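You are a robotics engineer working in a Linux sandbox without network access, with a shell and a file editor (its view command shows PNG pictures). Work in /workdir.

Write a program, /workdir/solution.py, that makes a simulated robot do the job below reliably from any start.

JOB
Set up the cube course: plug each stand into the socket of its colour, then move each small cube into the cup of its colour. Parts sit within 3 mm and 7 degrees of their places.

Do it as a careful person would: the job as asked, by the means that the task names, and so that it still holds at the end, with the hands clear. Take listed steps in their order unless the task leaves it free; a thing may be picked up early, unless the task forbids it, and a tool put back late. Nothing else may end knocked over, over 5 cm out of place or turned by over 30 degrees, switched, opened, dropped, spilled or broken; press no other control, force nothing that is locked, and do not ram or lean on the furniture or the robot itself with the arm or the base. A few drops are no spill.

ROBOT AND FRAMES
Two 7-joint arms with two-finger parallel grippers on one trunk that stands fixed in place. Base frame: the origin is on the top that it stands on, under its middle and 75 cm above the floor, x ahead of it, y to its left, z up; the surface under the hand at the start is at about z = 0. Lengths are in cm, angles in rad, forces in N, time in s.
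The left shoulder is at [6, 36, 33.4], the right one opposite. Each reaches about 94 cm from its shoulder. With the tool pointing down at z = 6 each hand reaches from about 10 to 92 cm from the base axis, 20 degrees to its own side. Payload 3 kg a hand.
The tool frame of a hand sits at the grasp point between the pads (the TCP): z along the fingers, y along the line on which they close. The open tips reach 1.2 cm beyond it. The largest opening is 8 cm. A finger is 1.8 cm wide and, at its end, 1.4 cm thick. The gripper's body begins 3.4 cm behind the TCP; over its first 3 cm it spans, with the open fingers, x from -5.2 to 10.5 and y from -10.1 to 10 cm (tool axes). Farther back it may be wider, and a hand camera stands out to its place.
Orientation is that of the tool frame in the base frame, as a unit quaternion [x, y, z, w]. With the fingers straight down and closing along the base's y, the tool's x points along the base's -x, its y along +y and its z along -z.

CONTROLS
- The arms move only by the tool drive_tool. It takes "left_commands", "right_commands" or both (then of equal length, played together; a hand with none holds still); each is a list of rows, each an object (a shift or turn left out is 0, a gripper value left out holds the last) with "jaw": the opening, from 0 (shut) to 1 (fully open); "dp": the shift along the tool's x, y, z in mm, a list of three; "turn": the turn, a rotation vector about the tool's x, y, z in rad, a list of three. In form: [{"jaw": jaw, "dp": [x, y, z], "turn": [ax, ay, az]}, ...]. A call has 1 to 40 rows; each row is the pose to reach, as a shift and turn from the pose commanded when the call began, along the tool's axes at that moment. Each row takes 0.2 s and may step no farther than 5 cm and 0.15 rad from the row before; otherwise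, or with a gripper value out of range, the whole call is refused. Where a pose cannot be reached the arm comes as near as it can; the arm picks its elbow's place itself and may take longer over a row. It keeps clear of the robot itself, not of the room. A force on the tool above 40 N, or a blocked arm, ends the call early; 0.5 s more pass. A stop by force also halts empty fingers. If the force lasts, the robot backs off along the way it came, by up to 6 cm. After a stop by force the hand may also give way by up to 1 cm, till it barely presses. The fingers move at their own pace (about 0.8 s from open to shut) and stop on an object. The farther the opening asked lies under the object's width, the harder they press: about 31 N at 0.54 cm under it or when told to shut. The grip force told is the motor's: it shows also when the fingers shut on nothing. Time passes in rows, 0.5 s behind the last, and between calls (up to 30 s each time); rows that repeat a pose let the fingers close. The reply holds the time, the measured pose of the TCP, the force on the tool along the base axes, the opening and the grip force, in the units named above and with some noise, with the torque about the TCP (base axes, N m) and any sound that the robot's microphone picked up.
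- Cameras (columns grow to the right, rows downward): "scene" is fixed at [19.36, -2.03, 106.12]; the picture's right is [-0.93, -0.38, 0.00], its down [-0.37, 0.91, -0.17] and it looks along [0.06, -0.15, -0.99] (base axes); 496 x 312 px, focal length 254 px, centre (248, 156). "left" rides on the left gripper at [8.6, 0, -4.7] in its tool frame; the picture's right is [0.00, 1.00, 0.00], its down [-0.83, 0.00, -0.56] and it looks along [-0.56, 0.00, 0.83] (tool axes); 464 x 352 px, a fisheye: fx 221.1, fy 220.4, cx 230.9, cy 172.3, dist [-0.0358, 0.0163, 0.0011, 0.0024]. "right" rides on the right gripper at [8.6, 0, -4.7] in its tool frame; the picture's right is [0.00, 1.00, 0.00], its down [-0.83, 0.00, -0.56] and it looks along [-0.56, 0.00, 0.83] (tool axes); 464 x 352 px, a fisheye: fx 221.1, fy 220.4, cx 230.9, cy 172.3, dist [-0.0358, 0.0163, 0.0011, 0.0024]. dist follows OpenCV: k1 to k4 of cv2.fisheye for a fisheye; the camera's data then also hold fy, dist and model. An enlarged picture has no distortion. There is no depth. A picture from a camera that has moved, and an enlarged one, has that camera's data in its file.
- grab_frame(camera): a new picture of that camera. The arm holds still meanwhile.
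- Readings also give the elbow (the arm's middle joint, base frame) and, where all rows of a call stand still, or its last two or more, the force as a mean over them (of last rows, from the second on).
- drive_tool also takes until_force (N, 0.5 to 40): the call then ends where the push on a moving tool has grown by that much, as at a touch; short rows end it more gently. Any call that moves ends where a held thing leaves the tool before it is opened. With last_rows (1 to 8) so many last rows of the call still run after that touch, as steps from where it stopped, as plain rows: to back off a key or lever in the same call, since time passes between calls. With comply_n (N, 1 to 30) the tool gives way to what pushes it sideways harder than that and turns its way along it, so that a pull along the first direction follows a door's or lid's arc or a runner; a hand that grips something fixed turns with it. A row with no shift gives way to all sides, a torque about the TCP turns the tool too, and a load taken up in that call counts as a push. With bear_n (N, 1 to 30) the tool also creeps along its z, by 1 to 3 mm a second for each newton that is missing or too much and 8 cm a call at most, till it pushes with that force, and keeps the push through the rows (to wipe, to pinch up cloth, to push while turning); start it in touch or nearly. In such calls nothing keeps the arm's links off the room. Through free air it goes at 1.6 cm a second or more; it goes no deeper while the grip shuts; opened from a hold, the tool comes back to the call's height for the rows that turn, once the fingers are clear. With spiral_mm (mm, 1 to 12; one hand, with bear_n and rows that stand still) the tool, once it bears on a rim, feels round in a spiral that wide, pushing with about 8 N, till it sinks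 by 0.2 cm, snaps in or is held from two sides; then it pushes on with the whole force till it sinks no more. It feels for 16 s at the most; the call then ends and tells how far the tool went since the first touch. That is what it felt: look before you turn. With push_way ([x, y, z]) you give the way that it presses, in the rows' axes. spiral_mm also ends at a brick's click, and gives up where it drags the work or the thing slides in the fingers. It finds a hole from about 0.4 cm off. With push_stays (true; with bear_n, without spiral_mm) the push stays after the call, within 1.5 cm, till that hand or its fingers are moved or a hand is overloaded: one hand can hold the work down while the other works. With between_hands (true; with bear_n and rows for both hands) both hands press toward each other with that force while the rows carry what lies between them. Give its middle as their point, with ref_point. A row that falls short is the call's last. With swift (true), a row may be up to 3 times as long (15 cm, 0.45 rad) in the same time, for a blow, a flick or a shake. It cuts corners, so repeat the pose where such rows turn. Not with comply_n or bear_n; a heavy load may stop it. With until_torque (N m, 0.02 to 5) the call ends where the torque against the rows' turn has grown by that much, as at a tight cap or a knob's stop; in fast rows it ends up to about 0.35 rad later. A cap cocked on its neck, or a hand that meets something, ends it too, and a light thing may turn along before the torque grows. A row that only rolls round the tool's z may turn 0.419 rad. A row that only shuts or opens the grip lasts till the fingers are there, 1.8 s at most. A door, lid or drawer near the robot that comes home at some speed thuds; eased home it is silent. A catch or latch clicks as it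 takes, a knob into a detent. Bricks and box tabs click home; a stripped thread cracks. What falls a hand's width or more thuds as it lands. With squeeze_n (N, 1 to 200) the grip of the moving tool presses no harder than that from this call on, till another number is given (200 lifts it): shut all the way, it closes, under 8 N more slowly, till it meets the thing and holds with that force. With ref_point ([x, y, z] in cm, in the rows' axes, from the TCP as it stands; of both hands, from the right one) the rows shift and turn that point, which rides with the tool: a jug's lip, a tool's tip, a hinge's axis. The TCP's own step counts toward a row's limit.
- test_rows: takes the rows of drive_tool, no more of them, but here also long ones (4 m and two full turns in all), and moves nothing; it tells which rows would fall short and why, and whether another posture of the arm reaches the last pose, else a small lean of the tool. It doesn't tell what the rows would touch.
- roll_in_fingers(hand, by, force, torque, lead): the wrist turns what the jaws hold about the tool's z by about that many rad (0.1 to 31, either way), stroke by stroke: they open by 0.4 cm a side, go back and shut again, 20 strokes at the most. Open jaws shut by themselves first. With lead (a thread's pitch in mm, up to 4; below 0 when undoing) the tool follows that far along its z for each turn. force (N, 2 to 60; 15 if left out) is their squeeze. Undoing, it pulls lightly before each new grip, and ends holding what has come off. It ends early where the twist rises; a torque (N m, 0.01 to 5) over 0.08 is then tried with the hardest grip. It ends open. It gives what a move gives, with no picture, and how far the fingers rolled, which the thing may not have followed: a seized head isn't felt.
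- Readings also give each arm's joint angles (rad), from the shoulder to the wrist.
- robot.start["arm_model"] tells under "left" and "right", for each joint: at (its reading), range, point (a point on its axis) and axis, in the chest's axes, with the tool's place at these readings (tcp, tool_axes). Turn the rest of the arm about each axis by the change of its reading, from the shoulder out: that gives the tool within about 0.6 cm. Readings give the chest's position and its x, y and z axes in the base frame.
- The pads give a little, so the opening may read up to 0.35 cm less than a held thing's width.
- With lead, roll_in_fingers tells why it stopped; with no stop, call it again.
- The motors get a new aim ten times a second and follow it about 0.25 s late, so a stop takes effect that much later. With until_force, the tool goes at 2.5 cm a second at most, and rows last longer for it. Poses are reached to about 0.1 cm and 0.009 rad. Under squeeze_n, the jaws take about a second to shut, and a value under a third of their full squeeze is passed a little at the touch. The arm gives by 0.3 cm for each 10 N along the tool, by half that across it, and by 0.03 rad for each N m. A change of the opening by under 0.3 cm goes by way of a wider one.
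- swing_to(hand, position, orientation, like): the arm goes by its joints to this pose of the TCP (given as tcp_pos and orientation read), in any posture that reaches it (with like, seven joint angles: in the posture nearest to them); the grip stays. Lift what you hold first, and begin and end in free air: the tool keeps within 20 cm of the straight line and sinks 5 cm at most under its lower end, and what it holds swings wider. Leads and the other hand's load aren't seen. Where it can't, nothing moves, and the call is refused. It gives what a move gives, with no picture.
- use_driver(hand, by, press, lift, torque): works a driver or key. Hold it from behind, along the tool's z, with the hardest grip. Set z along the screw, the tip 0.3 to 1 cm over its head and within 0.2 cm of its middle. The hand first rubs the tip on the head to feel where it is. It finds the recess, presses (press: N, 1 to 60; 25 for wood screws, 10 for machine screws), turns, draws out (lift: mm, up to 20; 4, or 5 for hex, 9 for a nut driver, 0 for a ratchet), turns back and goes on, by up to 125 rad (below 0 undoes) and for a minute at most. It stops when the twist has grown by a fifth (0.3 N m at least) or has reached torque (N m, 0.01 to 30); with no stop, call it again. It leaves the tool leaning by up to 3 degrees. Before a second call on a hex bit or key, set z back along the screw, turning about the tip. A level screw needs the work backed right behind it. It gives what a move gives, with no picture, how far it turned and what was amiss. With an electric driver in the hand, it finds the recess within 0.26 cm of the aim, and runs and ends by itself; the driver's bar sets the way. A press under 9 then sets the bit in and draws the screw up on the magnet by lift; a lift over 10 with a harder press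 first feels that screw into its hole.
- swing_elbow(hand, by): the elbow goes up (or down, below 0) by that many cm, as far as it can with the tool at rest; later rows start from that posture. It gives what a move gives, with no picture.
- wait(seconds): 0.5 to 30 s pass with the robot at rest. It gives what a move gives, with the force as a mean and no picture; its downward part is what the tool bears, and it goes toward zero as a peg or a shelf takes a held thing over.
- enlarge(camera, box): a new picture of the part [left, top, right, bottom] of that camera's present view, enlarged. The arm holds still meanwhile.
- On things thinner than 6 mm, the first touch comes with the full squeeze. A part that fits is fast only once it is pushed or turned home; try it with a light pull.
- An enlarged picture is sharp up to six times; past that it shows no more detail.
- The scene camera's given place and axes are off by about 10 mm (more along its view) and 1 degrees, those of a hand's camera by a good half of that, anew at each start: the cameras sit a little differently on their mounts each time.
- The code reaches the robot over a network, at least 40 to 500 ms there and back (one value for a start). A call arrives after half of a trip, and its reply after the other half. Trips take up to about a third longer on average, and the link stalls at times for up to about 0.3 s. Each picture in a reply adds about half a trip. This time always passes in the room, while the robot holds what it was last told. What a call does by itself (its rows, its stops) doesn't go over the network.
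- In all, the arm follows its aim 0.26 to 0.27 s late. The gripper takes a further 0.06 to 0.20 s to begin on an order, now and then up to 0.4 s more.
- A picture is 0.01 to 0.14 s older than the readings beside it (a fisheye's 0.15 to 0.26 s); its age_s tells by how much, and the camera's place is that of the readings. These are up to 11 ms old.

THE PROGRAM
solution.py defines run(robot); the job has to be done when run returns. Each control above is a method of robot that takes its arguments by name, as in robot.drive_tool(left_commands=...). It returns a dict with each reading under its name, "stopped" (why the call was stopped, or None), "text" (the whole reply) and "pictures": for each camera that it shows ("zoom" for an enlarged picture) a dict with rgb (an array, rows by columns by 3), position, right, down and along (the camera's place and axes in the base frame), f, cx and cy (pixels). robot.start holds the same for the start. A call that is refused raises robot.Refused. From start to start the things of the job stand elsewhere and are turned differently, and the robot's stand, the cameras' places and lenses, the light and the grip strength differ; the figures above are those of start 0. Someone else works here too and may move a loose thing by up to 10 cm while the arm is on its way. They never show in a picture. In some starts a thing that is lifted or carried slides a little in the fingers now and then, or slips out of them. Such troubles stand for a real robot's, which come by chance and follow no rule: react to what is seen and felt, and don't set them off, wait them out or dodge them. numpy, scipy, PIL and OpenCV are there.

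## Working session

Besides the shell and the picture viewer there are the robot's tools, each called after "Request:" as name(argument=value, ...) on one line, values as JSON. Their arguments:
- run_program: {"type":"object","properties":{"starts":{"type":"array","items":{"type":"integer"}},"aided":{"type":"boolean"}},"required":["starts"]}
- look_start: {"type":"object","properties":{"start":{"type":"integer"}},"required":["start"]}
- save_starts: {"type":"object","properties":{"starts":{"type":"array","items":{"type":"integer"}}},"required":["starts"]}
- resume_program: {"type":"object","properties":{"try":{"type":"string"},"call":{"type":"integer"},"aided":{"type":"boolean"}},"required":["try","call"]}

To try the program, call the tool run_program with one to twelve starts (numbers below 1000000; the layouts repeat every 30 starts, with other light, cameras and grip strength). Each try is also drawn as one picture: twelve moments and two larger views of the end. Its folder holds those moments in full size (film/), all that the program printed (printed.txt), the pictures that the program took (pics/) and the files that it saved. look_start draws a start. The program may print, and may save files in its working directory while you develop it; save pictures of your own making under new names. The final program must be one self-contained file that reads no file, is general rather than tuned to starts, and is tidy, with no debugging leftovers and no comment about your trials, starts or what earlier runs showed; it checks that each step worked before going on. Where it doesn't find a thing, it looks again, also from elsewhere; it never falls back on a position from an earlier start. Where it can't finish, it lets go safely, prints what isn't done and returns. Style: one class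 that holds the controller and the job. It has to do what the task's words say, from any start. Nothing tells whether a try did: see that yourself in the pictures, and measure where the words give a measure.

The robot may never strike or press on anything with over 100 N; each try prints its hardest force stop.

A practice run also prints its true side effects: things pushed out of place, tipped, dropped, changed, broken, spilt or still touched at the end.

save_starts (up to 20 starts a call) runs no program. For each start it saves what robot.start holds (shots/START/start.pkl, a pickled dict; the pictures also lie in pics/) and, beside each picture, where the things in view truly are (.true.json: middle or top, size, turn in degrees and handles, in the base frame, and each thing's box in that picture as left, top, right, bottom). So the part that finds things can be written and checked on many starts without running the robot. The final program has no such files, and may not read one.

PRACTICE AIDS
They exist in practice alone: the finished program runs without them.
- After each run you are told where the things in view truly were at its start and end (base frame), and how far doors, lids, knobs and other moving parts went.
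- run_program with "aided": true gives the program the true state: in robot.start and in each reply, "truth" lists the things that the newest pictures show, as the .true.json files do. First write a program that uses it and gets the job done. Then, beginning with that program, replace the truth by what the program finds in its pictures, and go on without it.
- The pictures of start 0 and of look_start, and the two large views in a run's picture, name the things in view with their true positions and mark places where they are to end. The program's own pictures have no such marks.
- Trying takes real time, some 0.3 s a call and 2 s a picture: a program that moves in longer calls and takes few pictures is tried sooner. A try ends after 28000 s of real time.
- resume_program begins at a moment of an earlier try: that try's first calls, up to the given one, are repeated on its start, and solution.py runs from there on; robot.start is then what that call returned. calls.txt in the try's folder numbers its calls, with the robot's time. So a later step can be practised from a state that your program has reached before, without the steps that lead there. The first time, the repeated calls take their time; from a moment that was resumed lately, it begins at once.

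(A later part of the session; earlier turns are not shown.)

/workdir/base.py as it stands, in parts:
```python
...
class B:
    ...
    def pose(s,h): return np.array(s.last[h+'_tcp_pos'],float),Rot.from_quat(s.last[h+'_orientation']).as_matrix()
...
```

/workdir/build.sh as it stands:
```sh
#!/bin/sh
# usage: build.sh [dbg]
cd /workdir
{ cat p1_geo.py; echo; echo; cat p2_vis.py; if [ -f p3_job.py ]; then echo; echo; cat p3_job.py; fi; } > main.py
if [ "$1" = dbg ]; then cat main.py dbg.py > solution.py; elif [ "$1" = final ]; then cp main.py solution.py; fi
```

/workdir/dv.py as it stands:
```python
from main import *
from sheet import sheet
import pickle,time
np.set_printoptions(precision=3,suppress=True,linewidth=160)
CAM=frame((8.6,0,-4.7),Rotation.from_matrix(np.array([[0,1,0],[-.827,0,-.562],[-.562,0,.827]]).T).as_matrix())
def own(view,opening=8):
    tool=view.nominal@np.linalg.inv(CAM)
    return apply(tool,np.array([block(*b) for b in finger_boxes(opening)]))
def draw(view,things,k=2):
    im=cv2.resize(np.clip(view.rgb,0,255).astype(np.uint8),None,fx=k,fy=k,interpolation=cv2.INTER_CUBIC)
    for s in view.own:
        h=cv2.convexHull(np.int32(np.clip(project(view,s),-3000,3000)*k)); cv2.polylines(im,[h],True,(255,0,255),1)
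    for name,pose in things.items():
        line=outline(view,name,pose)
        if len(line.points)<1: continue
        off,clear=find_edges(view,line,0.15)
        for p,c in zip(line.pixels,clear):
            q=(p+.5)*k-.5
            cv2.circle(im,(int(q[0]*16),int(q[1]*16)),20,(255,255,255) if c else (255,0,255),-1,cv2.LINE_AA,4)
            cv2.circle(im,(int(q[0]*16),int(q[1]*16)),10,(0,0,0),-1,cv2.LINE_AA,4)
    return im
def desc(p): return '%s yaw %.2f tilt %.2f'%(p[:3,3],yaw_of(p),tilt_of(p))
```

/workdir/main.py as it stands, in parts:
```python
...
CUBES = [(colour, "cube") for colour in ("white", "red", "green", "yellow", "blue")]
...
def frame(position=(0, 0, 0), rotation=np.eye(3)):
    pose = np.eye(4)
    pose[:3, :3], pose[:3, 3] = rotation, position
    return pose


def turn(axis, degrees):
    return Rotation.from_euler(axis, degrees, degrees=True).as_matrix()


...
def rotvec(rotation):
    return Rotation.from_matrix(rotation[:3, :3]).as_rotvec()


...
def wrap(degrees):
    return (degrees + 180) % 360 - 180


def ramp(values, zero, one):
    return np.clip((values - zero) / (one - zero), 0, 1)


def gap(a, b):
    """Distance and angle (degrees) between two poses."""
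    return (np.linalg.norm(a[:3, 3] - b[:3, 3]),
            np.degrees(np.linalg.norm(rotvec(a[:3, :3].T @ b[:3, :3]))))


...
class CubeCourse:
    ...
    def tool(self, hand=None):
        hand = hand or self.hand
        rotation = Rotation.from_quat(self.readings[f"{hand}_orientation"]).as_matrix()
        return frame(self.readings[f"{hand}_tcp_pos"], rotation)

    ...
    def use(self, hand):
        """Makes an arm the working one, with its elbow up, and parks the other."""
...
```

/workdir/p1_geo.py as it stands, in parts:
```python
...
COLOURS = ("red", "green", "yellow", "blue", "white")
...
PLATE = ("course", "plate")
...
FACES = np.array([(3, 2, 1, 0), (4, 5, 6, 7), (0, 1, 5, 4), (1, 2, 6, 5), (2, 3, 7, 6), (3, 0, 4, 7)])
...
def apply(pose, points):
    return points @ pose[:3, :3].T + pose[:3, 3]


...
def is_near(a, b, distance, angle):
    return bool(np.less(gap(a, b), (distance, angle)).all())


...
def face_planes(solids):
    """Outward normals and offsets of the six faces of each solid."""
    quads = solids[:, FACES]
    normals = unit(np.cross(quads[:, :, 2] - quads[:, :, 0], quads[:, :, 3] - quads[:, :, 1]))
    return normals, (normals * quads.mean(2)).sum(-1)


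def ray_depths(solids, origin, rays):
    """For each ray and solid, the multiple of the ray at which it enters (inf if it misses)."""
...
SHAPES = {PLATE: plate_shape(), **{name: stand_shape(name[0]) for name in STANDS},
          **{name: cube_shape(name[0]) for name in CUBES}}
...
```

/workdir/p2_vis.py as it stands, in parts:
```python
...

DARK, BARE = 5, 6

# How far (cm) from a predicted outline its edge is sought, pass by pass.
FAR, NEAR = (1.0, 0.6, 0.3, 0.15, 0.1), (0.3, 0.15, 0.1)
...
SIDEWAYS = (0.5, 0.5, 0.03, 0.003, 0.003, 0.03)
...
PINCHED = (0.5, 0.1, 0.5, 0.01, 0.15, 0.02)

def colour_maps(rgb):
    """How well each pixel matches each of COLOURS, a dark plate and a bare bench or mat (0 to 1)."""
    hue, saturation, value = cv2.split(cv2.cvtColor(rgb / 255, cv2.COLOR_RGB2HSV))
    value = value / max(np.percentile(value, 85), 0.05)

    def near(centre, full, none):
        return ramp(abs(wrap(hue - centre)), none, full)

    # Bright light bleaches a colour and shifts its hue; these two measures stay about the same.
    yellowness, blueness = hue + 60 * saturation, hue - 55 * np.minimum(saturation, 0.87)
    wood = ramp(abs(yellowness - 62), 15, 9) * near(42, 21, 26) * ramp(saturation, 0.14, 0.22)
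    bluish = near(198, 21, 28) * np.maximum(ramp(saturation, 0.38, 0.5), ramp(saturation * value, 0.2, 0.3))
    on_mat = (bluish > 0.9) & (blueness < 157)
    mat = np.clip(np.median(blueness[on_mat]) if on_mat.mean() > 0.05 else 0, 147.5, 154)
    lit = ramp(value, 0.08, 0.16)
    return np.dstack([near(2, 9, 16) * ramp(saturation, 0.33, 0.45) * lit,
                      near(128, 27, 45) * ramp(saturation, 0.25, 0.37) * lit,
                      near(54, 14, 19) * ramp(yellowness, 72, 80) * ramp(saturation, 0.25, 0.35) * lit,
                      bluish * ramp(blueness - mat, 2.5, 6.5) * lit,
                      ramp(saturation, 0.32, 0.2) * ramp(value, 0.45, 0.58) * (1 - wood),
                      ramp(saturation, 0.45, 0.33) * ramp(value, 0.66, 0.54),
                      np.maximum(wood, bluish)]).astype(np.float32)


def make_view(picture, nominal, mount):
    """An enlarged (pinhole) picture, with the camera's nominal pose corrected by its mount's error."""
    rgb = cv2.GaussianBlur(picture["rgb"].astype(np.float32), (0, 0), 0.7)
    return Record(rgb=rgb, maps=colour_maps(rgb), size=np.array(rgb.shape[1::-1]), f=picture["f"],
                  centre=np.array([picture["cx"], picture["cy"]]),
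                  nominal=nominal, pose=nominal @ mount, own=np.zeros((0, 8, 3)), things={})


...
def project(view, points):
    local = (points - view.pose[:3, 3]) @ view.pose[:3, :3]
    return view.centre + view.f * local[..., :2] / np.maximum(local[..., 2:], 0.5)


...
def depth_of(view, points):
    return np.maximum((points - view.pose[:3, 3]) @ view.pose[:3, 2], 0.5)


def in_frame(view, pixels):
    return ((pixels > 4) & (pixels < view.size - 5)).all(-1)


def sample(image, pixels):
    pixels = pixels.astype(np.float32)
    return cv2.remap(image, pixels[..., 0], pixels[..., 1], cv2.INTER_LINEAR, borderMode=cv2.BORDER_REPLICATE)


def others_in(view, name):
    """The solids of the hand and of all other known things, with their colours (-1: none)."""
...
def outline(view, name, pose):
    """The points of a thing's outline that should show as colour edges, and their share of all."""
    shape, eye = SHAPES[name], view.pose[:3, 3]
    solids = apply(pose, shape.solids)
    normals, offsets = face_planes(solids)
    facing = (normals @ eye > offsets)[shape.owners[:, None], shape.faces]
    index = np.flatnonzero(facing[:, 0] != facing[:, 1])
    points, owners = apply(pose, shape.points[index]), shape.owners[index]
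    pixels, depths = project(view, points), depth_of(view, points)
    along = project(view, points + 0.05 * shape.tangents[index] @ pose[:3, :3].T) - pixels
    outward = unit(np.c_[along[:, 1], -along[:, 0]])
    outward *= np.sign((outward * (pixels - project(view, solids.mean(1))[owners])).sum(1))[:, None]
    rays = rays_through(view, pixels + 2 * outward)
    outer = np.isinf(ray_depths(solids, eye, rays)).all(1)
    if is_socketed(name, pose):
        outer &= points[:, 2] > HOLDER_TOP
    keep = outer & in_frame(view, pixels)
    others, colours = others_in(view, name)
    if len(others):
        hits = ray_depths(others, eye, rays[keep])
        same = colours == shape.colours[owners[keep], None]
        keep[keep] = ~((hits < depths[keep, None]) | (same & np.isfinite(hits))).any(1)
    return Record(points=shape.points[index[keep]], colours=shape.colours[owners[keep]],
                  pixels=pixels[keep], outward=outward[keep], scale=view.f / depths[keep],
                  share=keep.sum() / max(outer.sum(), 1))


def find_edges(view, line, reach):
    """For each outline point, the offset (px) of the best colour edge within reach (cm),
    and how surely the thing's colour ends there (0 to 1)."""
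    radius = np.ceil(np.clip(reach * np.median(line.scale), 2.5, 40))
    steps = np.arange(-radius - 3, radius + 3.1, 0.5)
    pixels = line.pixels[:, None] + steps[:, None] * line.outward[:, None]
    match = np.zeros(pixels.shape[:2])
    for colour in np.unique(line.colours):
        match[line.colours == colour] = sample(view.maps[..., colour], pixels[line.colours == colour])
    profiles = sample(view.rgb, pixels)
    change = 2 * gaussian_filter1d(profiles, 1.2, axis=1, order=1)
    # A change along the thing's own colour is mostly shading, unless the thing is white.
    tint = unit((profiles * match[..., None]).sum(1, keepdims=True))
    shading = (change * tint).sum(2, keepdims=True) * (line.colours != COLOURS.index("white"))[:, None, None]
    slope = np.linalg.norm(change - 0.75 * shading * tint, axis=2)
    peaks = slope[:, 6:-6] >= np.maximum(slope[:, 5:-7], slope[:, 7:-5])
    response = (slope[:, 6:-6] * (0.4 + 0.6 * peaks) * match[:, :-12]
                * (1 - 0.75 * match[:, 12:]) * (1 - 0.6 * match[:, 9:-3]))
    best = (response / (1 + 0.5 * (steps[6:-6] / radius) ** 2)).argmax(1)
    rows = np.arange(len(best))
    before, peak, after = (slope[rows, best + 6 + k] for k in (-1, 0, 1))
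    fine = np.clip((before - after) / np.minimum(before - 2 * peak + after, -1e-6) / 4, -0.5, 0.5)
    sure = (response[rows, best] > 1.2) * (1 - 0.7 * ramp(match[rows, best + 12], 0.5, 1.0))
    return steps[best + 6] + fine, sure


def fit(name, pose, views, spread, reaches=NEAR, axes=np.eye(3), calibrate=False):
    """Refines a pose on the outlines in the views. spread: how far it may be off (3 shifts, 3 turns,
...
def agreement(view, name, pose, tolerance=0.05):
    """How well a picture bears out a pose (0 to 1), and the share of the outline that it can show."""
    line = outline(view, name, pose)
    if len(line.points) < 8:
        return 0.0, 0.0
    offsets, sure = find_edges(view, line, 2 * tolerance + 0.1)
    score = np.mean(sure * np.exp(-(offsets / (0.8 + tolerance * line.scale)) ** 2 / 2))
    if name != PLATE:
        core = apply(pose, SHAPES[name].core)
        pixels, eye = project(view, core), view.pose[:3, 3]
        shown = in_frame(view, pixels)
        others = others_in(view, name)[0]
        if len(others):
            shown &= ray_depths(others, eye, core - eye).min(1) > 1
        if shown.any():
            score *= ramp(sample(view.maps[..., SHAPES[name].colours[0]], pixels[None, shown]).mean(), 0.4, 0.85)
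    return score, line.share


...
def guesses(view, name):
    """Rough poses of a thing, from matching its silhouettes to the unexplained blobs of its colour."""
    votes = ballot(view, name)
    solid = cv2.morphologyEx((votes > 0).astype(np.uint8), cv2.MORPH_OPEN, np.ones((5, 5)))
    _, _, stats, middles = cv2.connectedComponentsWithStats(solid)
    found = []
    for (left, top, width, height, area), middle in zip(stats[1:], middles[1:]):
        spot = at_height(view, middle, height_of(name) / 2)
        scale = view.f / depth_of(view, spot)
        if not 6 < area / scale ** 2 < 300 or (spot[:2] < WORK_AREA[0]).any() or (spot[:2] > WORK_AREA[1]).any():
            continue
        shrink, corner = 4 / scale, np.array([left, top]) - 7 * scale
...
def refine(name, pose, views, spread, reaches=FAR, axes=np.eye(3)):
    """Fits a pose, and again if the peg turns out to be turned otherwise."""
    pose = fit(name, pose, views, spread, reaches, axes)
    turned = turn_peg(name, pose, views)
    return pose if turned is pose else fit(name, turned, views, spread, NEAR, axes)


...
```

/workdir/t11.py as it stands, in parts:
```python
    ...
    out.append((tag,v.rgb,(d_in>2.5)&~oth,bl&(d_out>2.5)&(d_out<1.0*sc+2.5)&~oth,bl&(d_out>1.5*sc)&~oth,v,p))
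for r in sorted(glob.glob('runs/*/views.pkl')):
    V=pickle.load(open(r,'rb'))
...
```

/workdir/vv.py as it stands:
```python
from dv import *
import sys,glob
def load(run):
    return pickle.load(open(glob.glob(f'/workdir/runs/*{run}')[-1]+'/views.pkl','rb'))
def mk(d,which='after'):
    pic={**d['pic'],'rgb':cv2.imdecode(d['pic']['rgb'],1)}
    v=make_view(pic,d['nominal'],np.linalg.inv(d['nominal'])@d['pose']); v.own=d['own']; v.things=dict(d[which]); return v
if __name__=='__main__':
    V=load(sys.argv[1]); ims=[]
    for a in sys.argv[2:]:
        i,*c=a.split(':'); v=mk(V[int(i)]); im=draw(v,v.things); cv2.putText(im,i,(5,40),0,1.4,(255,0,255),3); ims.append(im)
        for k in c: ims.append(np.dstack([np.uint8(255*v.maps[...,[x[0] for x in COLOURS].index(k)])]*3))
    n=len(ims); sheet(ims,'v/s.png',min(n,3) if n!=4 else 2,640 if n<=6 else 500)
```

```bash
cd /workdir && echo 40; grep -n "" runs/015_start40/log.txt | awk '/>move ys/{f=1} f' | sed -n 14,64p | cut -c1-190; echo 43;  grep -n "" runs/015_start43/log.txt | awk '/>move ys/{f=1} f' | sed -n 14,42p | cut -c1-190
```

```text
40
81:  #64 drive t114 {'until_force': 6} [ 43.49 -34.05   7.36] y-89.3 t10.1 F [0.1, -1.4, 0.4] w 5.97 j3 0.32  
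82:  #65 drive t116  [ 43.49 -34.05   7.36] y-89.3 t10.1 F [0.5, -0.3, -0.6] w 4.71 j3 0.32  
83:  #66 drive t117  [ 43.45 -33.97  13.39] y-89.3 t10.1 F [0.0, 0.2, -0.6] w 4.71 j3 0.34  
84: >place [2] cp
85:  >hover_over [2]
86:   #68 drive t123  [ 33.55 -30.06  13.86] y-179.8 t10.0 F [0.3, 1.3, -0.7] w 4.69 j3 0.68  
87:  <hover_over plan(left c0.9 drop0.00 grip[-0.16  0.   -0.39] pick - place [ 33.49 -30.08   8.01] y-179.8 t10.1)
88:  #69 LOOK view16 f211
89:  grip [-0.24  0.06 -0.34] change [-0.07  0.06  0.06] [-0.11 -0.43  0.11] score 0.94/0.86 [ 1.3 -1.3] | base [ 0.   -0.02 -0.01] 0.05 score 0.80/0.71
90:  >lower [ 33.58 -30.04   8.04] y-179.7 t9.6 1.40 0.00
91:   #70 drive t125  [ 33.55 -30.04  11.09] y-179.8 t9.5 F [0.3, 0.4, 0.2] w 4.69 j3 0.66  
92:   #71 drive t126 {'until_force': 5} [ 33.57 -30.04   9.85] y-179.8 t9.5 F [0.3, -0.6, -0.9] w 4.69 j3 0.65  
93:   #72 drive t128 {'until_force': 8} [ 33.53 -30.07   9.12] y-179.8 t9.5 F [0.2, 0.1, 0.3] w 4.69 j3 0.64 STOP stopped in row 1 (left hand): the force on the tool changed by as much as wa
94:  <lower False
95:  #73 drive t129  [ 33.62 -30.04  12.13] y-179.9 t9.9 F [0.0, -0.7, -0.8] w 4.69 j3 0.67  
96:  >hover_over [2]
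97:   #75 drive t130  [ 33.56 -30.13  14.07] y-179.9 t9.4 F [-0.5, -0.4, -1.7] w 4.69 j3 0.68  
98:  <hover_over plan(left c0.9 drop0.00 grip[-0.24  0.06 -0.34] pick - place [ 33.57 -30.03   8.05] y-179.7 t9.6)
99:  #76 LOOK view17 f211
100:  grip [-0.23  0.05 -0.34] change [ 0.01 -0.01 -0.01] [-0.08  0.02 -0.25] score 0.94/0.86 [ 1.3 -1.3] | base [ 0.05 -0.07 -0.01] 0.14 score 0.79/0.71
101:  >lower [ 33.63 -30.09   8.04] y-179.8 t9.7 1.40 0.00
102:   #77 drive t132  [ 33.67 -30.    11.06] y-179.3 t9.9 F [-0.8, -0.7, -0.6] w 4.69 j3 0.66  
103:   #78 drive t134 {'until_force': 5} [ 33.61 -30.02   9.96] y179.9 t9.6 F [0.1, -0.6, 0.2] w 4.69 j3 0.65  
104:   #79 drive t135 {'until_force': 6} [ 33.59 -30.17   9.86] y179.9 t9.6 F [-0.2, 0.4, -1.0] w 4.69 j3 0.65  
105:   #80 drive t136 {'until_force': 6} [ 33.59 -30.16   9.88] y-179.5 t9.6 F [1.5, 0.0, -1.5] w 4.69 j3 0.65  
106:   #81 drive t137 {'until_force': 6} [ 33.68 -30.06   9.94] y-179.5 t9.6 F [0.4, -0.3, 0.8] w 4.69 j3 0.65  
107:   #82 drive t139 {'until_force': 8} [ 33.63 -30.12   9.17] y180.0 t9.6 F [-0.6, 0.1, -0.4] w 4.69 j3 0.64 STOP stopped in row 1 (left hand): the force on the tool changed by as much as 
108:  <lower False
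109:  #83 drive t140  [ 33.6  -30.17  12.14] y180.0 t9.6 F [-0.4, 0.6, -0.9] w 4.69 j3 0.66  
110:  >hover_over [2]
111:   #85 drive t142  [ 33.56 -30.03  14.14] y180.0 t9.6 F [-0.1, -0.1, 0.1] w 4.69 j3 0.68  
112:  <hover_over plan(left c0.9 drop0.00 grip[-0.23  0.05 -0.34] pick - place [ 33.56 -30.03   8.05] y-180.0 t9.7)
113:  #86 LOOK view18 f211
114:  grip [-0.23  0.04 -0.35] change [ 0.   -0.01 -0.  ] [-0.04  0.02 -0.05] score 0.94/0.86 [ 1.3 -1.3] | base [ 0.03 -0.05 -0.01] 0.15 score 0.80/0.68
115:  >lower [ 33.69 -29.99   8.04] y-179.9 t9.7 1.40 0.00
116:   #87 drive t143  [ 33.82 -30.06  11.13] y179.8 t9.6 F [-0.8, 0.2, 0.0] w 4.69 j3 0.66  
117:   #88 drive t145 {'until_force': 5} [ 33.72 -30.03   9.84] y-179.5 t9.6 F [-0.7, 0.6, 0.0] w 4.69 j3 0.64  
118:   #89 drive t146 {'until_force': 8} [ 33.66 -30.08   9.16] y-179.7 t9.9 F [-0.9, 0.7, 0.5] w 4.69 j3 0.64 STOP stopped in row 1 (left hand): the force on the tool changed by as much as 
119:  <lower False
120:  #90 drive t148  [ 33.66 -29.98  12.16] y-179.7 t9.9 F [-0.2, 0.7, 0.2] w 4.69 j3 0.66  
121:  >hover_over [2]
122:   #92 drive t149  [ 33.54 -30.04  14.01] y179.9 t9.4 F [-0.7, 1.1, 0.1] w 4.69 j3 0.67  
123:  <hover_over plan(left c0.9 drop0.00 grip[-0.23  0.04 -0.35] pick - place [ 33.56 -30.04   8.04] y180.0 t9.7)
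124:  #93 LOOK view19 f212
125:  grip [-0.21  0.04 -0.35] change [ 0.01 -0.   -0.01] [-0.03 -0.03 -0.15] score 0.94/0.86 [ 1.3 -1.3] | base [ 0.08 -0.03 -0.01] 0.25 score 0.80/0.71
126:  >lower [ 33.58 -30.13   8.03] y-179.9 t9.6 1.40 0.00
127:   #94 drive t151  [ 33.47 -29.9   11.03] y-179.9 t9.8 F [0.7, 1.6, -0.7] w 4.69 j3 0.65  
128:   #95 drive t152 {'until_force': 5} [ 33.81 -30.07   9.86] y-179.9 t9.8 F [0.7, -0.3, 0.4] w 4.69 j3 0.64  
129:   #96 drive t154 {'until_force': 6} [ 33.6  -30.19   9.98] y-179.9 t9.8 F [0.4, 0.8, -0.9] w 4.69 j3 0.65  
130:   #97 drive t156 {'until_force': 8} [ 33.54 -30.13   7.99] y-179.9 t9.6 F [0.2, -0.2, 0.1] w 4.69 j3 0.63 STOP stopped in row 2 (left hand): the force on the tool changed by as much as 
131:  <lower True
43
124:  #94 drive t149  [ 38.41 -29.8    7.39] y-88.5 t0.3 F [-0.3, 0.7, -1.2] w 4.66 j3 -0.09  
125:  #95 drive t150  [ 38.39 -29.78  13.31] y-88.5 t0.3 F [0.4, 0.0, -0.6] w 4.67 j3 -0.09  
126: >place [2] cp
127:  >hover_over [2]
128:   #97 drive t156  [ 28.35 -25.1   14.13] y-179.4 t0.4 F [0.1, 0.6, -0.2] w 4.67 j3 0.19  
129:  <hover_over plan(left c0.4 drop0.00 grip[-0.   -0.   -0.39] pick - place [ 28.41 -25.07   8.01] y-179.7 t0.3)
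130:  #98 LOOK view21 f185
131:  grip [-0.06  0.01 -0.34] change [-0.06  0.01  0.05] [ 0.19 -0.02 -0.  ] score 0.93/0.86 [ 0.69 -0.69] | base [-0.07  0.   -0.  ] 0.21 score 0.80/0.61
132:  >lower [ 28.43 -25.04   8.06] y-179.5 t0.4 1.40 0.00
133:   #99 drive t158  [ 28.44 -25.11  11.12] y-179.9 t0.5 F [0.0, -0.4, -0.1] w 4.67 j3 0.19  
134:   #100 drive t159 {'until_force': 5} [ 28.35 -25.     9.88] y-179.4 t0.5 F [0.2, 0.1, -0.2] w 4.67 j3 0.18  
135:   #101 drive t160 {'until_force': 6} [ 28.47 -25.06   9.92] y-179.4 t0.5 F [-0.1, -0.3, -0.4] w 4.67 j3 0.18  
136:   #102 drive t161 {'until_force': 6} [ 28.48 -25.05   9.91] y-179.4 t0.5 F [-0.6, -0.2, -0.5] w 4.67 j3 0.18  
137:   #103 drive t162 {'until_force': 6} [ 28.37 -25.01   9.9 ] y-179.4 t0.5 F [0.8, 0.6, -0.3] w 4.67 j3 0.18  
138:   #104 drive t164 {'until_force': 8} [ 28.44 -25.05   9.19] y-179.4 t0.3 F [0.2, -0.2, -1.3] w 4.67 j3 0.19 STOP stopped in row 1 (left hand): the force on the tool changed by as much a
139:  <lower False
140:  #105 drive t165  [ 28.31 -24.89  12.23] y-179.4 t0.3 F [0.1, 0.0, -0.4] w 4.67 j3 0.20  
141:  >hover_over [2]
142:   #107 drive t166  [ 28.49 -25.09  13.95] y-179.4 t0.6 F [-0.3, 0.7, 0.3] w 4.67 j3 0.21  
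143:  <hover_over plan(left c0.4 drop0.00 grip[-0.06  0.01 -0.34] pick - place [ 28.47 -25.06   8.06] y-179.7 t0.4)
144:  #108 LOOK view22 f185
145:  grip [-0.06  0.01 -0.34] change [-0.  0. -0.] [0.07 0.01 0.02] score 0.93/0.86 [ 0.67 -0.67] | base [-0.06 -0.01 -0.  ] 0.32 score 0.79/0.60
146:  >lower [ 28.45 -25.04   8.05] y-179.3 t0.4 1.40 0.00
147:   #109 drive t168  [ 28.4  -25.08  11.2 ] y-179.5 t0.3 F [0.4, -0.1, -0.8] w 4.67 j3 0.21  
148:   #110 drive t169 {'until_force': 5} [ 28.56 -25.     9.96] y-179.4 t0.3 F [0.1, -0.4, -0.7] w 4.67 j3 0.20  
149:   #111 drive t170 {'until_force': 6} [ 28.46 -25.12   9.82] y-179.4 t0.8 F [-0.7, -0.4, -0.1] w 4.67 j3 0.20  
150:   #112 drive t171 {'until_force': 6} [ 28.47 -25.05   9.93] y-178.9 t0.3 F [0.6, 0.3, -0.2] w 4.67 j3 0.20  
151:   #113 drive t173 {'until_force': 8} [ 28.31 -25.07   8.01] y-179.4 t0.5 F [0.5, 1.0, 0.3] w 4.67 j3 0.20 STOP stopped in row 2 (left hand): the force on the tool changed by as much as 
152:  <lower True
```

```bash
cd /workdir
cat > c1.py <<'E'
# per-face colour statistics of all saved views
from vv import *
from multiprocessing import Pool
import os
def one(run):
    V=load(run); out=[]
    for i,d in enumerate(V):
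        if np.allclose(d['nominal'],d['pose']): continue
        v=mk(d); th={**d['before'],**d['after']}; v.things=th
        for n,p in th.items():
            if n==PLATE: continue
            q=fit(n,p,[v],SIDEWAYS,FAR[1:])
            if not is_near(p,q,0.7,6): q=p
            sol=apply(q,SHAPES[n].solids); eye=v.pose[:3,3]
            allsol=np.concatenate([others_in(v,n)[0],sol[1:]])
            nor,off=face_planes(sol)
            for f in range(6):
                if nor[0,f]@eye<=off[0,f]: continue
                a,b,c,e=sol[0][FACES[f]]
                u,w=np.meshgrid(np.linspace(.25,.75,4),np.linspace(.25,.75,4)); u=u.reshape(-1,1); w=w.reshape(-1,1)
                pts=(a+u*(b-a))*(1-w)+(e+u*(c-e))*w
                px=project(v,pts); ok=in_frame(v,px)&(ray_depths(allsol,eye,pts-eye).min(1)>1)&(depth_of(v,pts)>2)
                area=cv2.contourArea(np.float32(project(v,sol[0][FACES[f]])))
                if ok.sum()<12 or area<250: continue
                rgb=np.median(sample(v.rgb,px[None,ok])[0],0)
                val=np.percentile(v.rgb.max(2),85)
                out.append((run,i,n,nor[0,f,2],rgb,val,sample(v.maps[...,COLOURS.index(n[0])],px[None,ok]).mean(),d['held']==n))
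    return out
if __name__=='__main__':
    runs=[os.path.basename(os.path.dirname(p)) for p in sorted(glob.glob('runs/*/views.pkl'))]
    print(runs)
    R=sum(Pool(os.cpu_count()).map(one,runs),[]); pickle.dump(R,open('faces.pkl','wb')); print(len(R))
E
nproc; time OMP_NUM_THREADS=1 python c1.py
cat runs/01[2-5]*/log.txt | grep -E "^ *grip" | python -c "
import sys,re
import numpy as np
R=[]
for l in sys.stdin:
    n=[float(x) for x in re.findall(r'-?\d+\.\d*',l.split('change')[1].split('score')[0])]; R.append(n)
R=np.array(R); print(len(R)); np.set_printoptions(precision=2,suppress=True)
print(np.median(abs(R),0)); print(R[(abs(R[:,[0,2]]).max(1)>0.17)|(abs(R[:,4])>2)])
"
```

```text
2
['012_start0', '013_start1', '013_start11', '013_start6', '013_start8', '015_start31', '015_start32', '015_start35', '015_start36', '015_start38', '015_start39', '015_start40', '015_start43', '015_start48', '015_start50']
5504
187
[0.03 0.03 0.03 0.11 0.32 0.15]
[[ -0.2    0.05  -0.11   0.01   0.89   0.21]
 [ -0.24  -0.03   0.18   0.26   0.73  -0.23]
 [  1.63   0.03   0.26   0.23 -31.13   0.12]
 [  1.79   0.06   0.34   0.23 -33.12   0.26]
 [ -0.01  -0.01   0.38   0.04  -0.06  -0.28]
 [ -0.01   0.04   0.49   0.23  -0.41  -0.09]
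 [ -0.04   0.08  -0.05   0.12  -2.51  -0.05]
 [  0.25   0.03  -0.13   0.25  -3.25  -0.48]
 [ -0.06   0.03   0.24  -0.03  -2.55  -0.11]
 [ -0.     0.06   0.54   0.05  -0.21   0.01]
 [  0.18   0.06  -0.05   0.46  -0.39  -1.17]]
real	2m49.590s
user	5m27.113s
sys	0m1.592s
```

```bash
cd /workdir && cat > c2.py <<'E'
import pickle,numpy as np,cv2
import matplotlib; matplotlib.use('Agg')
E
python -c "import matplotlib" 2>&1; cat > c2.py <<'E'
import pickle,numpy as np,cv2
R=pickle.load(open('faces.pkl','rb'))
for c in ('red','green','yellow','blue','white'):
    S=[r for r in R if r[2][0]==c]; bad=[r for r in S if r[6]<0.7]
    print(c,len(S),len(bad))
    rows=[]
    for r in bad:
        h,s,v=cv2.cvtColor(np.float32(r[4]/255)[None,None],cv2.COLOR_RGB2HSV)[0,0]
        rows.append((r[0][-7:],r[1],r[2][1][0],'nz%.1f'%r[3],r[4].astype(int).tolist(),'h%.0f s%.2f v%.2f'%(h,s,r[4].max()/r[5]),'m%.2f'%r[6],'H' if r[7] else ''))
    for r in rows[::max(1,len(rows)//22)]: print('   ',*r)
E
python c2.py
```

```text
Traceback (most recent call last):
  File "<string>", line 1, in <module>
    import matplotlib
ModuleNotFoundError: No module named 'matplotlib'
red 1179 16
    _start1 18 c nz1.0 [254, 150, 150] h0 s0.41 v1.00 m0.66 
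    _start1 22 s nz0.0 [247, 158, 151] h4 s0.39 v1.00 m0.53 
    _start1 22 c nz1.0 [248, 171, 172] h359 s0.31 v1.00 m0.00 
    _start1 51 s nz-0.0 [254, 156, 149] h4 s0.41 v1.00 m0.67 
    start31 55 s nz-0.0 [247, 159, 157] h1 s0.36 v0.99 m0.29 
    start35 30 c nz1.0 [156, 100, 106] h354 s0.35 v0.72 m0.38 H
    start38 35 c nz1.0 [254, 179, 173] h5 s0.32 v1.00 m0.02 
    start38 36 c nz1.0 [254, 178, 172] h5 s0.32 v1.00 m0.04 
    start38 38 c nz1.0 [254, 167, 160] h4 s0.37 v1.00 m0.36 
    start38 42 s nz1.0 [211, 91, 84] h3 s0.60 v0.83 m0.63 
    start39 22 c nz1.0 [245, 155, 153] h1 s0.37 v0.98 m0.36 
    start40 27 c nz-0.0 [131, 47, 34] h8 s0.74 v0.67 m0.60 
    start43 21 s nz1.0 [76, 35, 36] h359 s0.53 v0.34 m0.67 
    start43 46 c nz-0.0 [122, 71, 71] h360 s0.42 v0.55 m0.68 
    start48 22 c nz1.0 [233, 152, 149] h2 s0.36 v0.99 m0.23 
    start48 46 s nz0.0 [111, 66, 63] h3 s0.43 v0.48 m0.67 
green 1290 18
    _start8 12 c nz1.0 [168, 151, 113] h41 s0.33 v0.70 m0.24 
    _start8 27 c nz1.0 [135, 153, 110] h86 s0.28 v0.64 m0.38 
    _start8 31 c nz1.0 [112, 155, 102] h109 s0.34 v0.66 m0.49 
    _start8 39 s nz1.0 [59, 125, 106] h163 s0.53 v0.49 m0.53 
    _start8 39 c nz-0.0 [144, 102, 85] h17 s0.41 v0.57 m0.37 
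    _start8 63 c nz1.0 [98, 163, 122] h142 s0.40 v0.71 m0.68 
    _start8 75 c nz1.0 [94, 154, 116] h142 s0.39 v0.69 m0.59 
    start32 27 c nz0.0 [84, 104, 63] h89 s0.39 v0.48 m0.40 
    start35 5 s nz0.0 [35, 68, 19] h101 s0.71 v0.36 m0.55 
    start35 33 c nz1.0 [98, 153, 122] h146 s0.36 v0.66 m0.63 H
    start36 5 s nz0.0 [58, 99, 31] h96 s0.68 v0.39 m0.66 
    start36 36 c nz1.0 [126, 187, 132] h127 s0.33 v0.74 m0.52 H
    start38 46 c nz1.0 [172, 254, 213] h150 s0.32 v1.00 m0.60 
    start40 9 c nz-0.0 [58, 117, 51] h113 s0.56 v0.53 m0.66 
    start40 14 c nz-0.0 [97, 123, 70] h89 s0.43 v0.53 m0.35 
    start43 41 c nz1.0 [85, 129, 108] h151 s0.34 v0.56 m0.68 H
    start50 12 c nz1.0 [121, 149, 89] h88 s0.40 v0.63 m0.51 
    start50 19 c nz-0.0 [136, 166, 137] h122 s0.18 v0.79 m0.33 
yellow 1142 14
    _start1 22 s nz0.0 [247, 252, 154] h63 s0.39 v1.01 m0.62 
    _start1 22 c nz1.0 [249, 245, 199] h56 s0.20 v1.00 m0.00 
    _start1 22 c nz-0.0 [248, 254, 184] h65 s0.27 v1.02 m0.37 
    _start6 26 c nz-0.0 [241, 208, 112] h44 s0.53 v0.99 m0.50 
    _start8 52 c nz1.0 [127, 114, 65] h47 s0.48 v0.59 m0.61 H
    start31 16 c nz-0.0 [180, 132, 44] h39 s0.75 v0.81 m0.61 
    start31 21 c nz1.0 [246, 225, 125] h50 s0.49 v1.02 m0.59 
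    start31 25 c nz1.0 [246, 230, 152] h50 s0.38 v1.08 m0.29 
    start32 26 c nz0.0 [196, 150, 68] h38 s0.65 v0.78 m0.50 
    start38 40 c nz1.0 [254, 254, 186] h60 s0.27 v1.00 m0.10 
    start38 43 c nz1.0 [254, 254, 177] h60 s0.30 v1.00 m0.39 
    start38 47 c nz1.0 [254, 254, 201] h60 s0.21 v1.00 m0.00 
    start39 22 c nz0.0 [157, 191, 56] h75 s0.70 v0.76 m0.69 
    start40 13 c nz0.0 [209, 190, 133] h45 s0.36 v0.93 m0.42 
blue 1083 23
    _start1 11 s nz0.0 [197, 254, 254] h180 s0.22 v1.00 m0.27 
    _start1 34 c nz-0.0 [38, 144, 208] h203 s0.81 v0.86 m0.52 
    _start6 31 c nz1.0 [196, 230, 232] h183 s0.16 v1.00 m0.00 
    start31 19 s nz0.0 [192, 253, 254] h181 s0.24 v1.00 m0.39 
    start31 20 c nz-0.0 [39, 143, 206] h203 s0.81 v0.90 m0.66 
    start31 20 s nz0.0 [173, 227, 228] h181 s0.24 v1.00 m0.41 
    start31 62 c nz0.0 [182, 246, 246] h180 s0.26 v1.00 m0.68 
    start31 70 c nz0.0 [185, 254, 254] h181 s0.27 v1.00 m0.70 
    start36 12 c nz1.0 [195, 254, 254] h180 s0.23 v1.05 m0.47 
    start36 24 s nz-0.0 [117, 167, 186] h196 s0.37 v0.73 m0.68 
    start36 27 c nz1.0 [241, 254, 254] h180 s0.05 v1.00 m0.00 
    start38 4 c nz1.0 [190, 254, 254] h180 s0.25 v1.00 m0.50 
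    start38 9 c nz1.0 [161, 214, 215] h182 s0.25 v1.00 m0.52 
    start38 36 s nz1.0 [107, 232, 254] h189 s0.58 v1.00 m0.66 
    start38 36 c nz1.0 [207, 254, 254] h180 s0.18 v1.00 m0.00 
    start38 36 c nz0.0 [113, 244, 254] h184 s0.55 v1.00 m0.15 
    start38 38 s nz0.0 [124, 242, 252] h185 s0.51 v0.99 m0.66 
    start38 38 c nz1.0 [208, 254, 254] h180 s0.18 v1.00 m0.03 
    start38 42 c nz1.0 [188, 254, 254] h180 s0.26 v1.00 m0.58 
    start38 46 c nz1.0 [218, 254, 254] h180 s0.14 v1.00 m0.00 
    start39 38 c nz1.0 [197, 254, 254] h180 s0.22 v1.00 m0.39 
    start48 4 c nz1.0 [194, 254, 254] h180 s0.24 v1.00 m0.36 
    start50 25 s nz-0.0 [87, 127, 147] h200 s0.41 v0.70 m0.62 
white 810 24
    _start0 37 c nz-0.0 [112, 107, 105] h17 s0.06 v0.49 m0.37 
    start11 39 c nz-0.0 [103, 102, 99] h52 s0.03 v0.45 m0.16 
    start11 40 c nz-0.0 [124, 123, 118] h53 s0.04 v0.54 m0.61 
    _start8 65 c nz-0.0 [161, 192, 217] h207 s0.26 v0.85 m0.56 
    _start8 77 c nz-0.0 [157, 186, 211] h208 s0.26 v0.83 m0.51 
    start31 39 c nz1.0 [143, 156, 166] h206 s0.14 v0.70 m0.50 H
    start31 44 c nz1.0 [154, 169, 179] h203 s0.14 v0.71 m0.50 H
    start32 17 c nz-0.0 [125, 117, 102] h39 s0.18 v0.55 m0.57 
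    start35 28 c nz0.0 [107, 109, 92] h66 s0.15 v0.53 m0.52 
    start35 36 c nz-0.0 [94, 95, 81] h63 s0.14 v0.44 m0.11 
    start35 37 c nz-0.0 [105, 105, 88] h60 s0.16 v0.54 m0.41 
    start35 41 c nz0.0 [95, 95, 81] h63 s0.15 v0.50 m0.33 
    start36 31 c nz0.0 [147, 145, 136] h51 s0.07 v0.58 m0.66 
    start38 46 c nz-0.0 [213, 211, 183] h56 s0.14 v0.84 m0.69 
    start38 52 c nz-0.0 [107, 105, 94] h51 s0.13 v0.57 m0.65 
    start39 14 c nz0.0 [138, 159, 131] h106 s0.17 v0.68 m0.61 
    start39 24 c nz0.0 [119, 129, 126] h162 s0.08 v0.51 m0.50 
    start40 15 c nz-0.0 [134, 128, 110] h46 s0.18 v0.64 m0.51 
    start40 31 c nz0.0 [134, 136, 122] h68 s0.10 v0.59 m0.68 
    start40 50 c nz0.0 [122, 125, 114] h73 s0.09 v0.57 m0.66 
    start43 45 c nz0.0 [109, 115, 114] h171 s0.06 v0.55 m0.62 
    start50 41 c nz-0.0 [98, 100, 99] h145 s0.02 v0.52 m0.53 
    start50 42 c nz-0.0 [121, 122, 118] h78 s0.03 v0.53 m0.59 
    start50 46 c nz0.0 [119, 121, 118] h110 s0.02 v0.52 m0.51 
```

```bash
cd /workdir && python - <<'E'
import re
s=open('p2_vis.py').read()
old=s[s.index('def colour_maps'):s.index('def make_view')]
new='''def colour_maps(rgb):
    """How well each pixel matches each of COLOURS, a dark plate and a bare bench or mat (0 to 1)."""
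    hue, saturation, value = cv2.split(cv2.cvtColor(rgb / 255, cv2.COLOR_RGB2HSV))
    pale = ramp(value, 0.85, 0.95)
    value = value / max(np.percentile(value, 85), 0.05)

    def near(centre, full, none):
        return ramp(abs(wrap(hue - centre)), none, full)

    # Bright light bleaches a colour and shifts its hue; these two measures stay about the same.
    yellowness, blueness = hue + 60 * saturation, hue - 55 * np.minimum(saturation, 0.87)
    wood = ramp(abs(yellowness - 62), 15, 9) * near(42, 21, 26) * ramp(saturation, 0.14, 0.22)
    bluish = near(198, 21, 28) * np.maximum(ramp(saturation, 0.38, 0.5), ramp(saturation * value, 0.2, 0.3))
    on_mat = (bluish > 0.9) & (blueness < 157)
    mat = np.clip(np.median(blueness[on_mat]) if on_mat.mean() > 0.05 else 0, 147.5, 154)
    red = near(2, 9, 16) * ramp(saturation + 0.15 * pale, 0.3, 0.42)
    green = near(128, 27, 45) * ramp(saturation + 0.1 * pale, 0.25, 0.37)
    yellow = near(54, 14, 19) * ramp(yellowness, 72, 80) * ramp(saturation, 0.25, 0.35)
    blue = bluish * ramp(blueness - mat, 2.5, 6.5)
    # In glare, yellow can't be told from the bench nor blue from the mat.
    glare = 0.6 * ramp(np.median(rgb, axis=2), 215, 235) * ramp(saturation, 0.05, 0.12)
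    yellow, blue = np.maximum(yellow, glare * near(56, 7, 11)), np.maximum(blue, glare * near(184, 8, 14))
    white = ramp(saturation, 0.32, 0.2) * ramp(value, 0.45, 0.58) * (1 - wood)
    dark = ramp(saturation, 0.45, 0.33) * ramp(value, 0.66, 0.54)
    maps = np.dstack([red, green, yellow, blue]) * ramp(value, 0.08, 0.16)[..., None]
    return np.dstack([maps, white, dark, np.maximum(wood, bluish)]).astype(np.float32)


'''
s=s.replace(old,new)
s=s.replace("own=np.zeros((0, 8, 3)), things={})","own=np.zeros((0, 8, 3)), things={}, held=None)")
s=s.replace('''    """The points of a thing's outline that should show as colour edges, and their share of all."""
    shape, eye = SHAPES[name], view.pose[:3, 3]
''','''    """The points of a thing's outline that should show as colour edges, and their share of all.
    A cube in the hand is so near that all its edges are used, whatever colour lies beside them."""
    shape, eye, plain = SHAPES[name], view.pose[:3, 3], name == view.held and name in CUBES
''')
s=s.replace("index = np.flatnonzero(facing[:, 0] != facing[:, 1])","index = np.flatnonzero(facing.any(1) if plain else facing[:, 0] != facing[:, 1])")
s=s.replace("outer = np.isinf(ray_depths(solids, eye, rays)).all(1)\n","outer = np.isinf(ray_depths(solids, eye, rays)).all(1) | plain\n")
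s=s.replace("share=keep.sum() / max(outer.sum(), 1))","share=keep.sum() / max(outer.sum(), 1), plain=plain)")
s=s.replace('''    response = (slope[:, 6:-6] * (0.4 + 0.6 * peaks) * match[:, :-12]
                * (1 - 0.75 * match[:, 12:]) * (1 - 0.6 * match[:, 9:-3]))
''','''    ending = match[:, :-12] * (1 - 0.75 * match[:, 12:]) * (1 - 0.6 * match[:, 9:-3])
    response = slope[:, 6:-6] * (0.4 + 0.6 * peaks) * np.maximum(ending, PL * line.plain)
''')
s=s.replace("(1 - 0.7 * ramp(match[rows, best + 12], 0.5, 1.0))","(1 - 0.7 * ramp(match[rows, best + 12], 0.5, 1.0) * (not line.plain))")
s=s.replace("    if name != PLATE:\n        core","    if name != PLATE and not line.plain:\n        core")
s=s.replace("(votes > 0).astype(np.uint8)","(votes > 0.3).astype(np.uint8)")
s=s.replace("DARK, BARE = 5, 6\n","DARK, BARE = 5, 6\nPL = 0.5\n")
open('p2_vis.py','w').write(s)
s=open('vv.py').read()
s=s.replace("v.things=dict(d[which]);","v.things=dict(d[which]); v.held=d['held'];")
open('vv.py','w').write(s)
E
./build.sh
cat > h1.py <<'E'
# in-hand measurement test on saved views
from vv import *
import main, os
from multiprocessing import Pool
def measure(v,name,tool,grip):
    best,bs=None,0
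    for shift,sink,lean in [(0,0,0),*itertools.product((0,-0.8,0.8),(0,0.7),(0,-15,15))]:
        start=tool@frame((shift,0,sink),turn('y',lean))@grip
        pose=refine(name,start,[v],PINCHED,FAR[1:],tool[:3,:3])
        sc=agreement(v,name,pose)[0]
        d,a=gap(pose,tool@grip)
        val=sc-0.05*d-0.004*a
        if val>bs: best,bs=pose,val
        if bs>0.8: break
    return best,bs
def one(a):
    run,mode=a; main.PL=mode or 0
    V=load(run); out=[]
    for i,d in enumerate(V):
        n=d['held']
        if not n or n not in CUBES or (run.endswith('31') and i in (39,44)) or d['tool'][2,3]>25: continue
        if n[0]!='white' and i%3: continue
        v=mk(d,'before'); tool=d['tool']; g=np.linalg.inv(tool)@d['before'][n]
        if mode is None: v.held=None
        p,s=measure(v,n,tool,g); g1=np.linalg.inv(tool)@p
        foot=lambda g: apply(g,np.array([0,0,-4.]))
        errs=[]
        for pert in (frame((0,0,-0.55)),frame((0.4,0,-0.3),turn('y',8)),frame((-0.4,0,0),turn('y',-8))):
            q,s2=measure(v,n,tool,pert@g); errs.append(np.linalg.norm(foot(np.linalg.inv(tool)@q)-foot(g1)))
        out.append((run[-7:],i,n[0],s,foot(g1)-foot(g),np.degrees(rotvec(g1[:3,:3]@g[:3,:3].T))[1],errs))
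    return out
if __name__=='__main__':
    runs=[os.path.basename(os.path.dirname(p)) for p in sorted(glob.glob('runs/015*/views.pkl'))]
    for mode in eval(sys.argv[1]):
        R=sum(Pool(2).map(one,[(r,mode) for r in runs]),[])
        for w in (True,False):
            S=[r for r in R if (r[2]=='white')==w]
            print(mode,'white' if w else 'other',len(S),'score min %.2f med %.2f'%(min(r[3] for r in S),np.median([r[3] for r in S])),'|dfoot| med',np.median([abs(r[4]) for r in S],0),'90%',np.percentile([abs(r[4]) for r in S],90,axis=0),'ang %.2f/%.2f'%tuple(np.percentile([abs(r[5]) for r in S],(50,90))),'pert',np.percentile([r[6] for r in S],(50,90,100)))
        if len(sys.argv)>2:
            for r in R:
                if r[2]=='white' or r[3]<0.7: print('  ',r[:3],'%.2f'%r[3],r[4],'%.1f'%r[5],np.round(r[6],2))
E
time OMP_NUM_THREADS=1 python h1.py "[None,0.3,0.6,1.0]"
```

```text
None white 29 score min 0.43 med 0.80 |dfoot| med [0.035 0.019 0.021] 90% [0.073 0.059 0.177] ang 0.27/1.47 pert [0.007 0.059 0.269]
None other 16 score min 0.78 med 0.97 |dfoot| med [0.055 0.051 0.03 ] 90% [0.105 0.293 0.079] ang 0.51/1.30 pert [0.004 0.008 0.043]
0.3 white 29 score min 0.74 med 0.94 |dfoot| med [0.031 0.016 0.025] 90% [0.063 0.055 0.17 ] ang 0.42/1.36 pert [0.003 0.01  0.187]
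0.3 other 16 score min 0.92 med 0.98 |dfoot| med [0.056 0.049 0.042] 90% [0.103 0.29  0.079] ang 0.57/0.93 pert [0.003 0.005 0.007]
0.6 white 29 score min 0.81 med 0.96 |dfoot| med [0.034 0.016 0.027] 90% [0.067 0.054 0.188] ang 0.48/1.65 pert [0.003 0.009 0.475]
0.6 other 16 score min 0.94 med 0.98 |dfoot| med [0.056 0.049 0.042] 90% [0.103 0.29  0.078] ang 0.57/0.95 pert [0.003 0.005 0.008]
1.0 white 29 score min 0.81 med 0.96 |dfoot| med [0.038 0.016 0.027] 90% [0.068 0.053 0.185] ang 0.48/1.65 pert [0.003 0.009 0.477]
1.0 other 16 score min 0.95 med 0.98 |dfoot| med [0.056 0.049 0.042] 90% [0.101 0.29  0.078] ang 0.57/0.95 pert [0.003 0.005 0.024]
real	0m57.645s
user	1m29.344s
sys	0m2.630s
```

```bash
cd /workdir && OMP_NUM_THREADS=1 python h1.py "[0.4]" v; grep -h -A14 ">lower" runs/015_start38/log.txt | awk '/ 20.9| 21.0|lower/' | head -40 | cut -c1-150
```

```text
0.4 white 29 score min 0.78 med 0.96 |dfoot| med [0.034 0.016 0.027] 90% [0.068 0.055 0.182] ang 0.48/1.68 pert [0.003 0.007 0.057]
0.4 other 16 score min 0.94 med 0.98 |dfoot| med [0.056 0.049 0.042] 90% [0.103 0.29  0.079] ang 0.57/0.95 pert [0.003 0.005 0.008]
   ('start31', 34, 'white') 0.99 [ 0.049 -0.015 -0.019] 0.7 [0.   0.01 0.  ]
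   ('start31', 37, 'white') 0.87 [-0.067 -0.016  0.052] 0.3 [0.01 0.01 0.01]
   ('start31', 42, 'white') 0.86 [-0.052 -0.009  0.115] 0.4 [0.   0.01 0.01]
   ('start31', 60, 'white') 0.99 [-0.046 -0.025  0.151] 0.3 [0. 0. 0.]
   ('start31', 64, 'white') 0.99 [-0.034 -0.026 -0.027] 0.1 [0. 0. 0.]
   ('start31', 68, 'white') 0.96 [-0.    -0.013  0.371] 0.4 [0. 0. 0.]
   ('start31', 72, 'white') 0.99 [-0.031 -0.007  0.014] 0.3 [0. 0. 0.]
   ('start31', 76, 'white') 0.99 [-0.05  -0.015  0.052] 0.3 [0. 0. 0.]
   ('start31', 80, 'white') 0.99 [ 0.04  -0.023 -0.041] 0.5 [0. 0. 0.]
   ('start32', 27, 'white') 0.98 [ 0.004 -0.278  0.016] 0.2 [0. 0. 0.]
   ('start32', 30, 'white') 0.98 [ 0.006 -0.006 -0.001] 0.3 [0.   0.01 0.  ]
   ('start35', 27, 'white') 0.99 [-0.051  0.032  0.077] -1.6 [0. 0. 0.]
   ('start36', 27, 'white') 0.90 [-0.007  0.027  0.036] 0.6 [0. 0. 0.]
   ('start36', 30, 'white') 0.85 [-0.026  0.045 -0.006] 0.3 [0.   0.01 0.  ]
   ('start38', 27, 'white') 0.95 [0.003 0.066 0.009] -0.1 [0.   0.   0.01]
   ('start38', 28, 'white') 0.96 [-0.053  0.006  0.032] -0.8 [0.   0.01 0.01]
   ('start38', 29, 'white') 0.94 [-0.023  0.001  0.023] -0.3 [0.   0.01 0.01]
   ('start39', 28, 'white') 0.98 [-0.06   0.011  0.029] 0.9 [0. 0. 0.]
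   ('start39', 31, 'white') 0.87 [ 0.022 -0.028  0.004] 0.2 [0.   0.01 0.01]
   ('start40', 30, 'white') 0.96 [-0.242  0.033  0.247] -2.8 [0. 0. 0.]
   ('start43', 30, 'white') 0.98 [ 0.069  0.063 -0.003] 0.5 [0. 0. 0.]
   ('start43', 33, 'white') 0.94 [ 0.048 -0.015 -0.021] 0.6 [0.   0.01 0.01]
   ('start43', 34, 'white') 0.94 [-0.007 -0.002  0.011] 0.6 [0.   0.01 0.01]
   ('start43', 35, 'white') 0.94 [ 0.018 -0.006 -0.001] 1.0 [0.   0.01 0.  ]
   ('start48', 28, 'white') 0.91 [0.019 0.053 0.521] 1.0 [0.   0.   0.01]
   ('start48', 29, 'white') 0.97 [ 0.016 -0.012 -0.005] 1.3 [0. 0. 0.]
   ('start48', 32, 'white') 0.78 [ 0.19  -0.012  0.097] 2.1 [0.01 0.01 0.05]
   ('start48', 33, 'white') 0.81 [-0.036 -0.04   0.166] 2.1 [0.03 0.02 0.06]
   ('start50', 31, 'white') 0.94 [ 0.004  0.017 -0.025] 0.2 [0.   0.01 0.01]
  >lower [ 23.96 -22.49   9.46] y-90.0 t0.6 1.40 0.00
  <lower True
  >lower [ 28.43 -30.08   7.99] y-179.7 t0.6 1.40 0.00
  <lower True
  >lower [ 28.34 -14.92   6.91] y-90.0 t0.7 1.40 0.00
  <lower True
  >lower [ 19.54 -14.18   5.77] y-89.9 t0.7 1.40 0.00
  <lower True
 <choose plan(left c6.6 drop0.80 grip[-1.35 -0.    0.35] pick [ 52.79 -17.04   4.29] y-132.7 t0.1 place [ 21.04 -30.16   6.6 ] y-179.6 t0.0)
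 >pick plan(left c6.6 drop0.80 grip[-1.35 -0.    0.35] pick [ 52.79 -17.04   4.29] y-132.7 t0.1 place [ 21.04 -30.16   6.6 ] y-179.6 t0.0)
  >lower [ 20.85 -30.07   6.5 ] y-179.7 t1.1 1.00 0.80
   #129 drive t204 {'until_force': 3} [ 20.9  -30.09   6.55] y-179.8 t1.4 F [-0.4, 0.2, -0.6] w 3.95 j3 0.59 STOP stopped in row 2 (left hand): the fo
  <lower False
   #132 drive t206  [ 21.05 -30.21  12.54] y-179.3 t1.4 F [0.3, 0.7, -0.5] w 3.95 j3 0.65  
  <hover_over plan(left c3.5 drop0.80 grip[-1.32  0.06  0.28] pick - place [ 21.01 -30.09   6.5 ] y-179.2 t1.1)
  >lower [ 20.86 -30.06   6.53] y-179.8 t0.6 1.00 0.80
   #135 drive t210 {'until_force': 5} [ 20.9  -30.03   7.22] y-179.7 t0.6 F [0.0, 0.3, 0.5] w 3.95 j3 0.59  
   #136 drive t211 {'until_force': 3} [ 20.95 -30.01   6.6 ] y-179.5 t0.5 F [0.5, 0.2, 0.3] w 3.95 j3 0.58 STOP stopped in row 2 (left hand): the forc
  <lower False
  #137 drive t213  [ 20.92 -30.07   9.65] y-179.7 t0.5 F [-0.2, 0.0, -0.9] w 3.95 j3 0.61  
   #139 drive t214  [ 20.97 -30.12  12.39] y-179.1 t0.7 F [-0.4, 0.1, -0.1] w 3.95 j3 0.64  
  >lower [ 20.83 -29.98   6.56] y-179.8 t0.8 1.00 0.80
  #147 drive t225  [ 20.92 -30.13  23.99] y-179.5 t0.5 F [0.9, -0.3, 0.5] w 4.52 j3 0.73  
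  >lower [ 19.56 -14.69   8.44] y89.9 t19.7 1.00 0.00
  <lower True
  >lower [ 28.36 -14.85   9.73] y90.0 t0.4 1.00 0.00
  <lower True
  >lower [ 28.36 -30.02  10.98] y-90.1 t9.9 1.00 0.00
  <lower True
  >lower [ 24.   -22.49  12.15] y-89.6 t2.5 1.00 0.00
  <lower True
```

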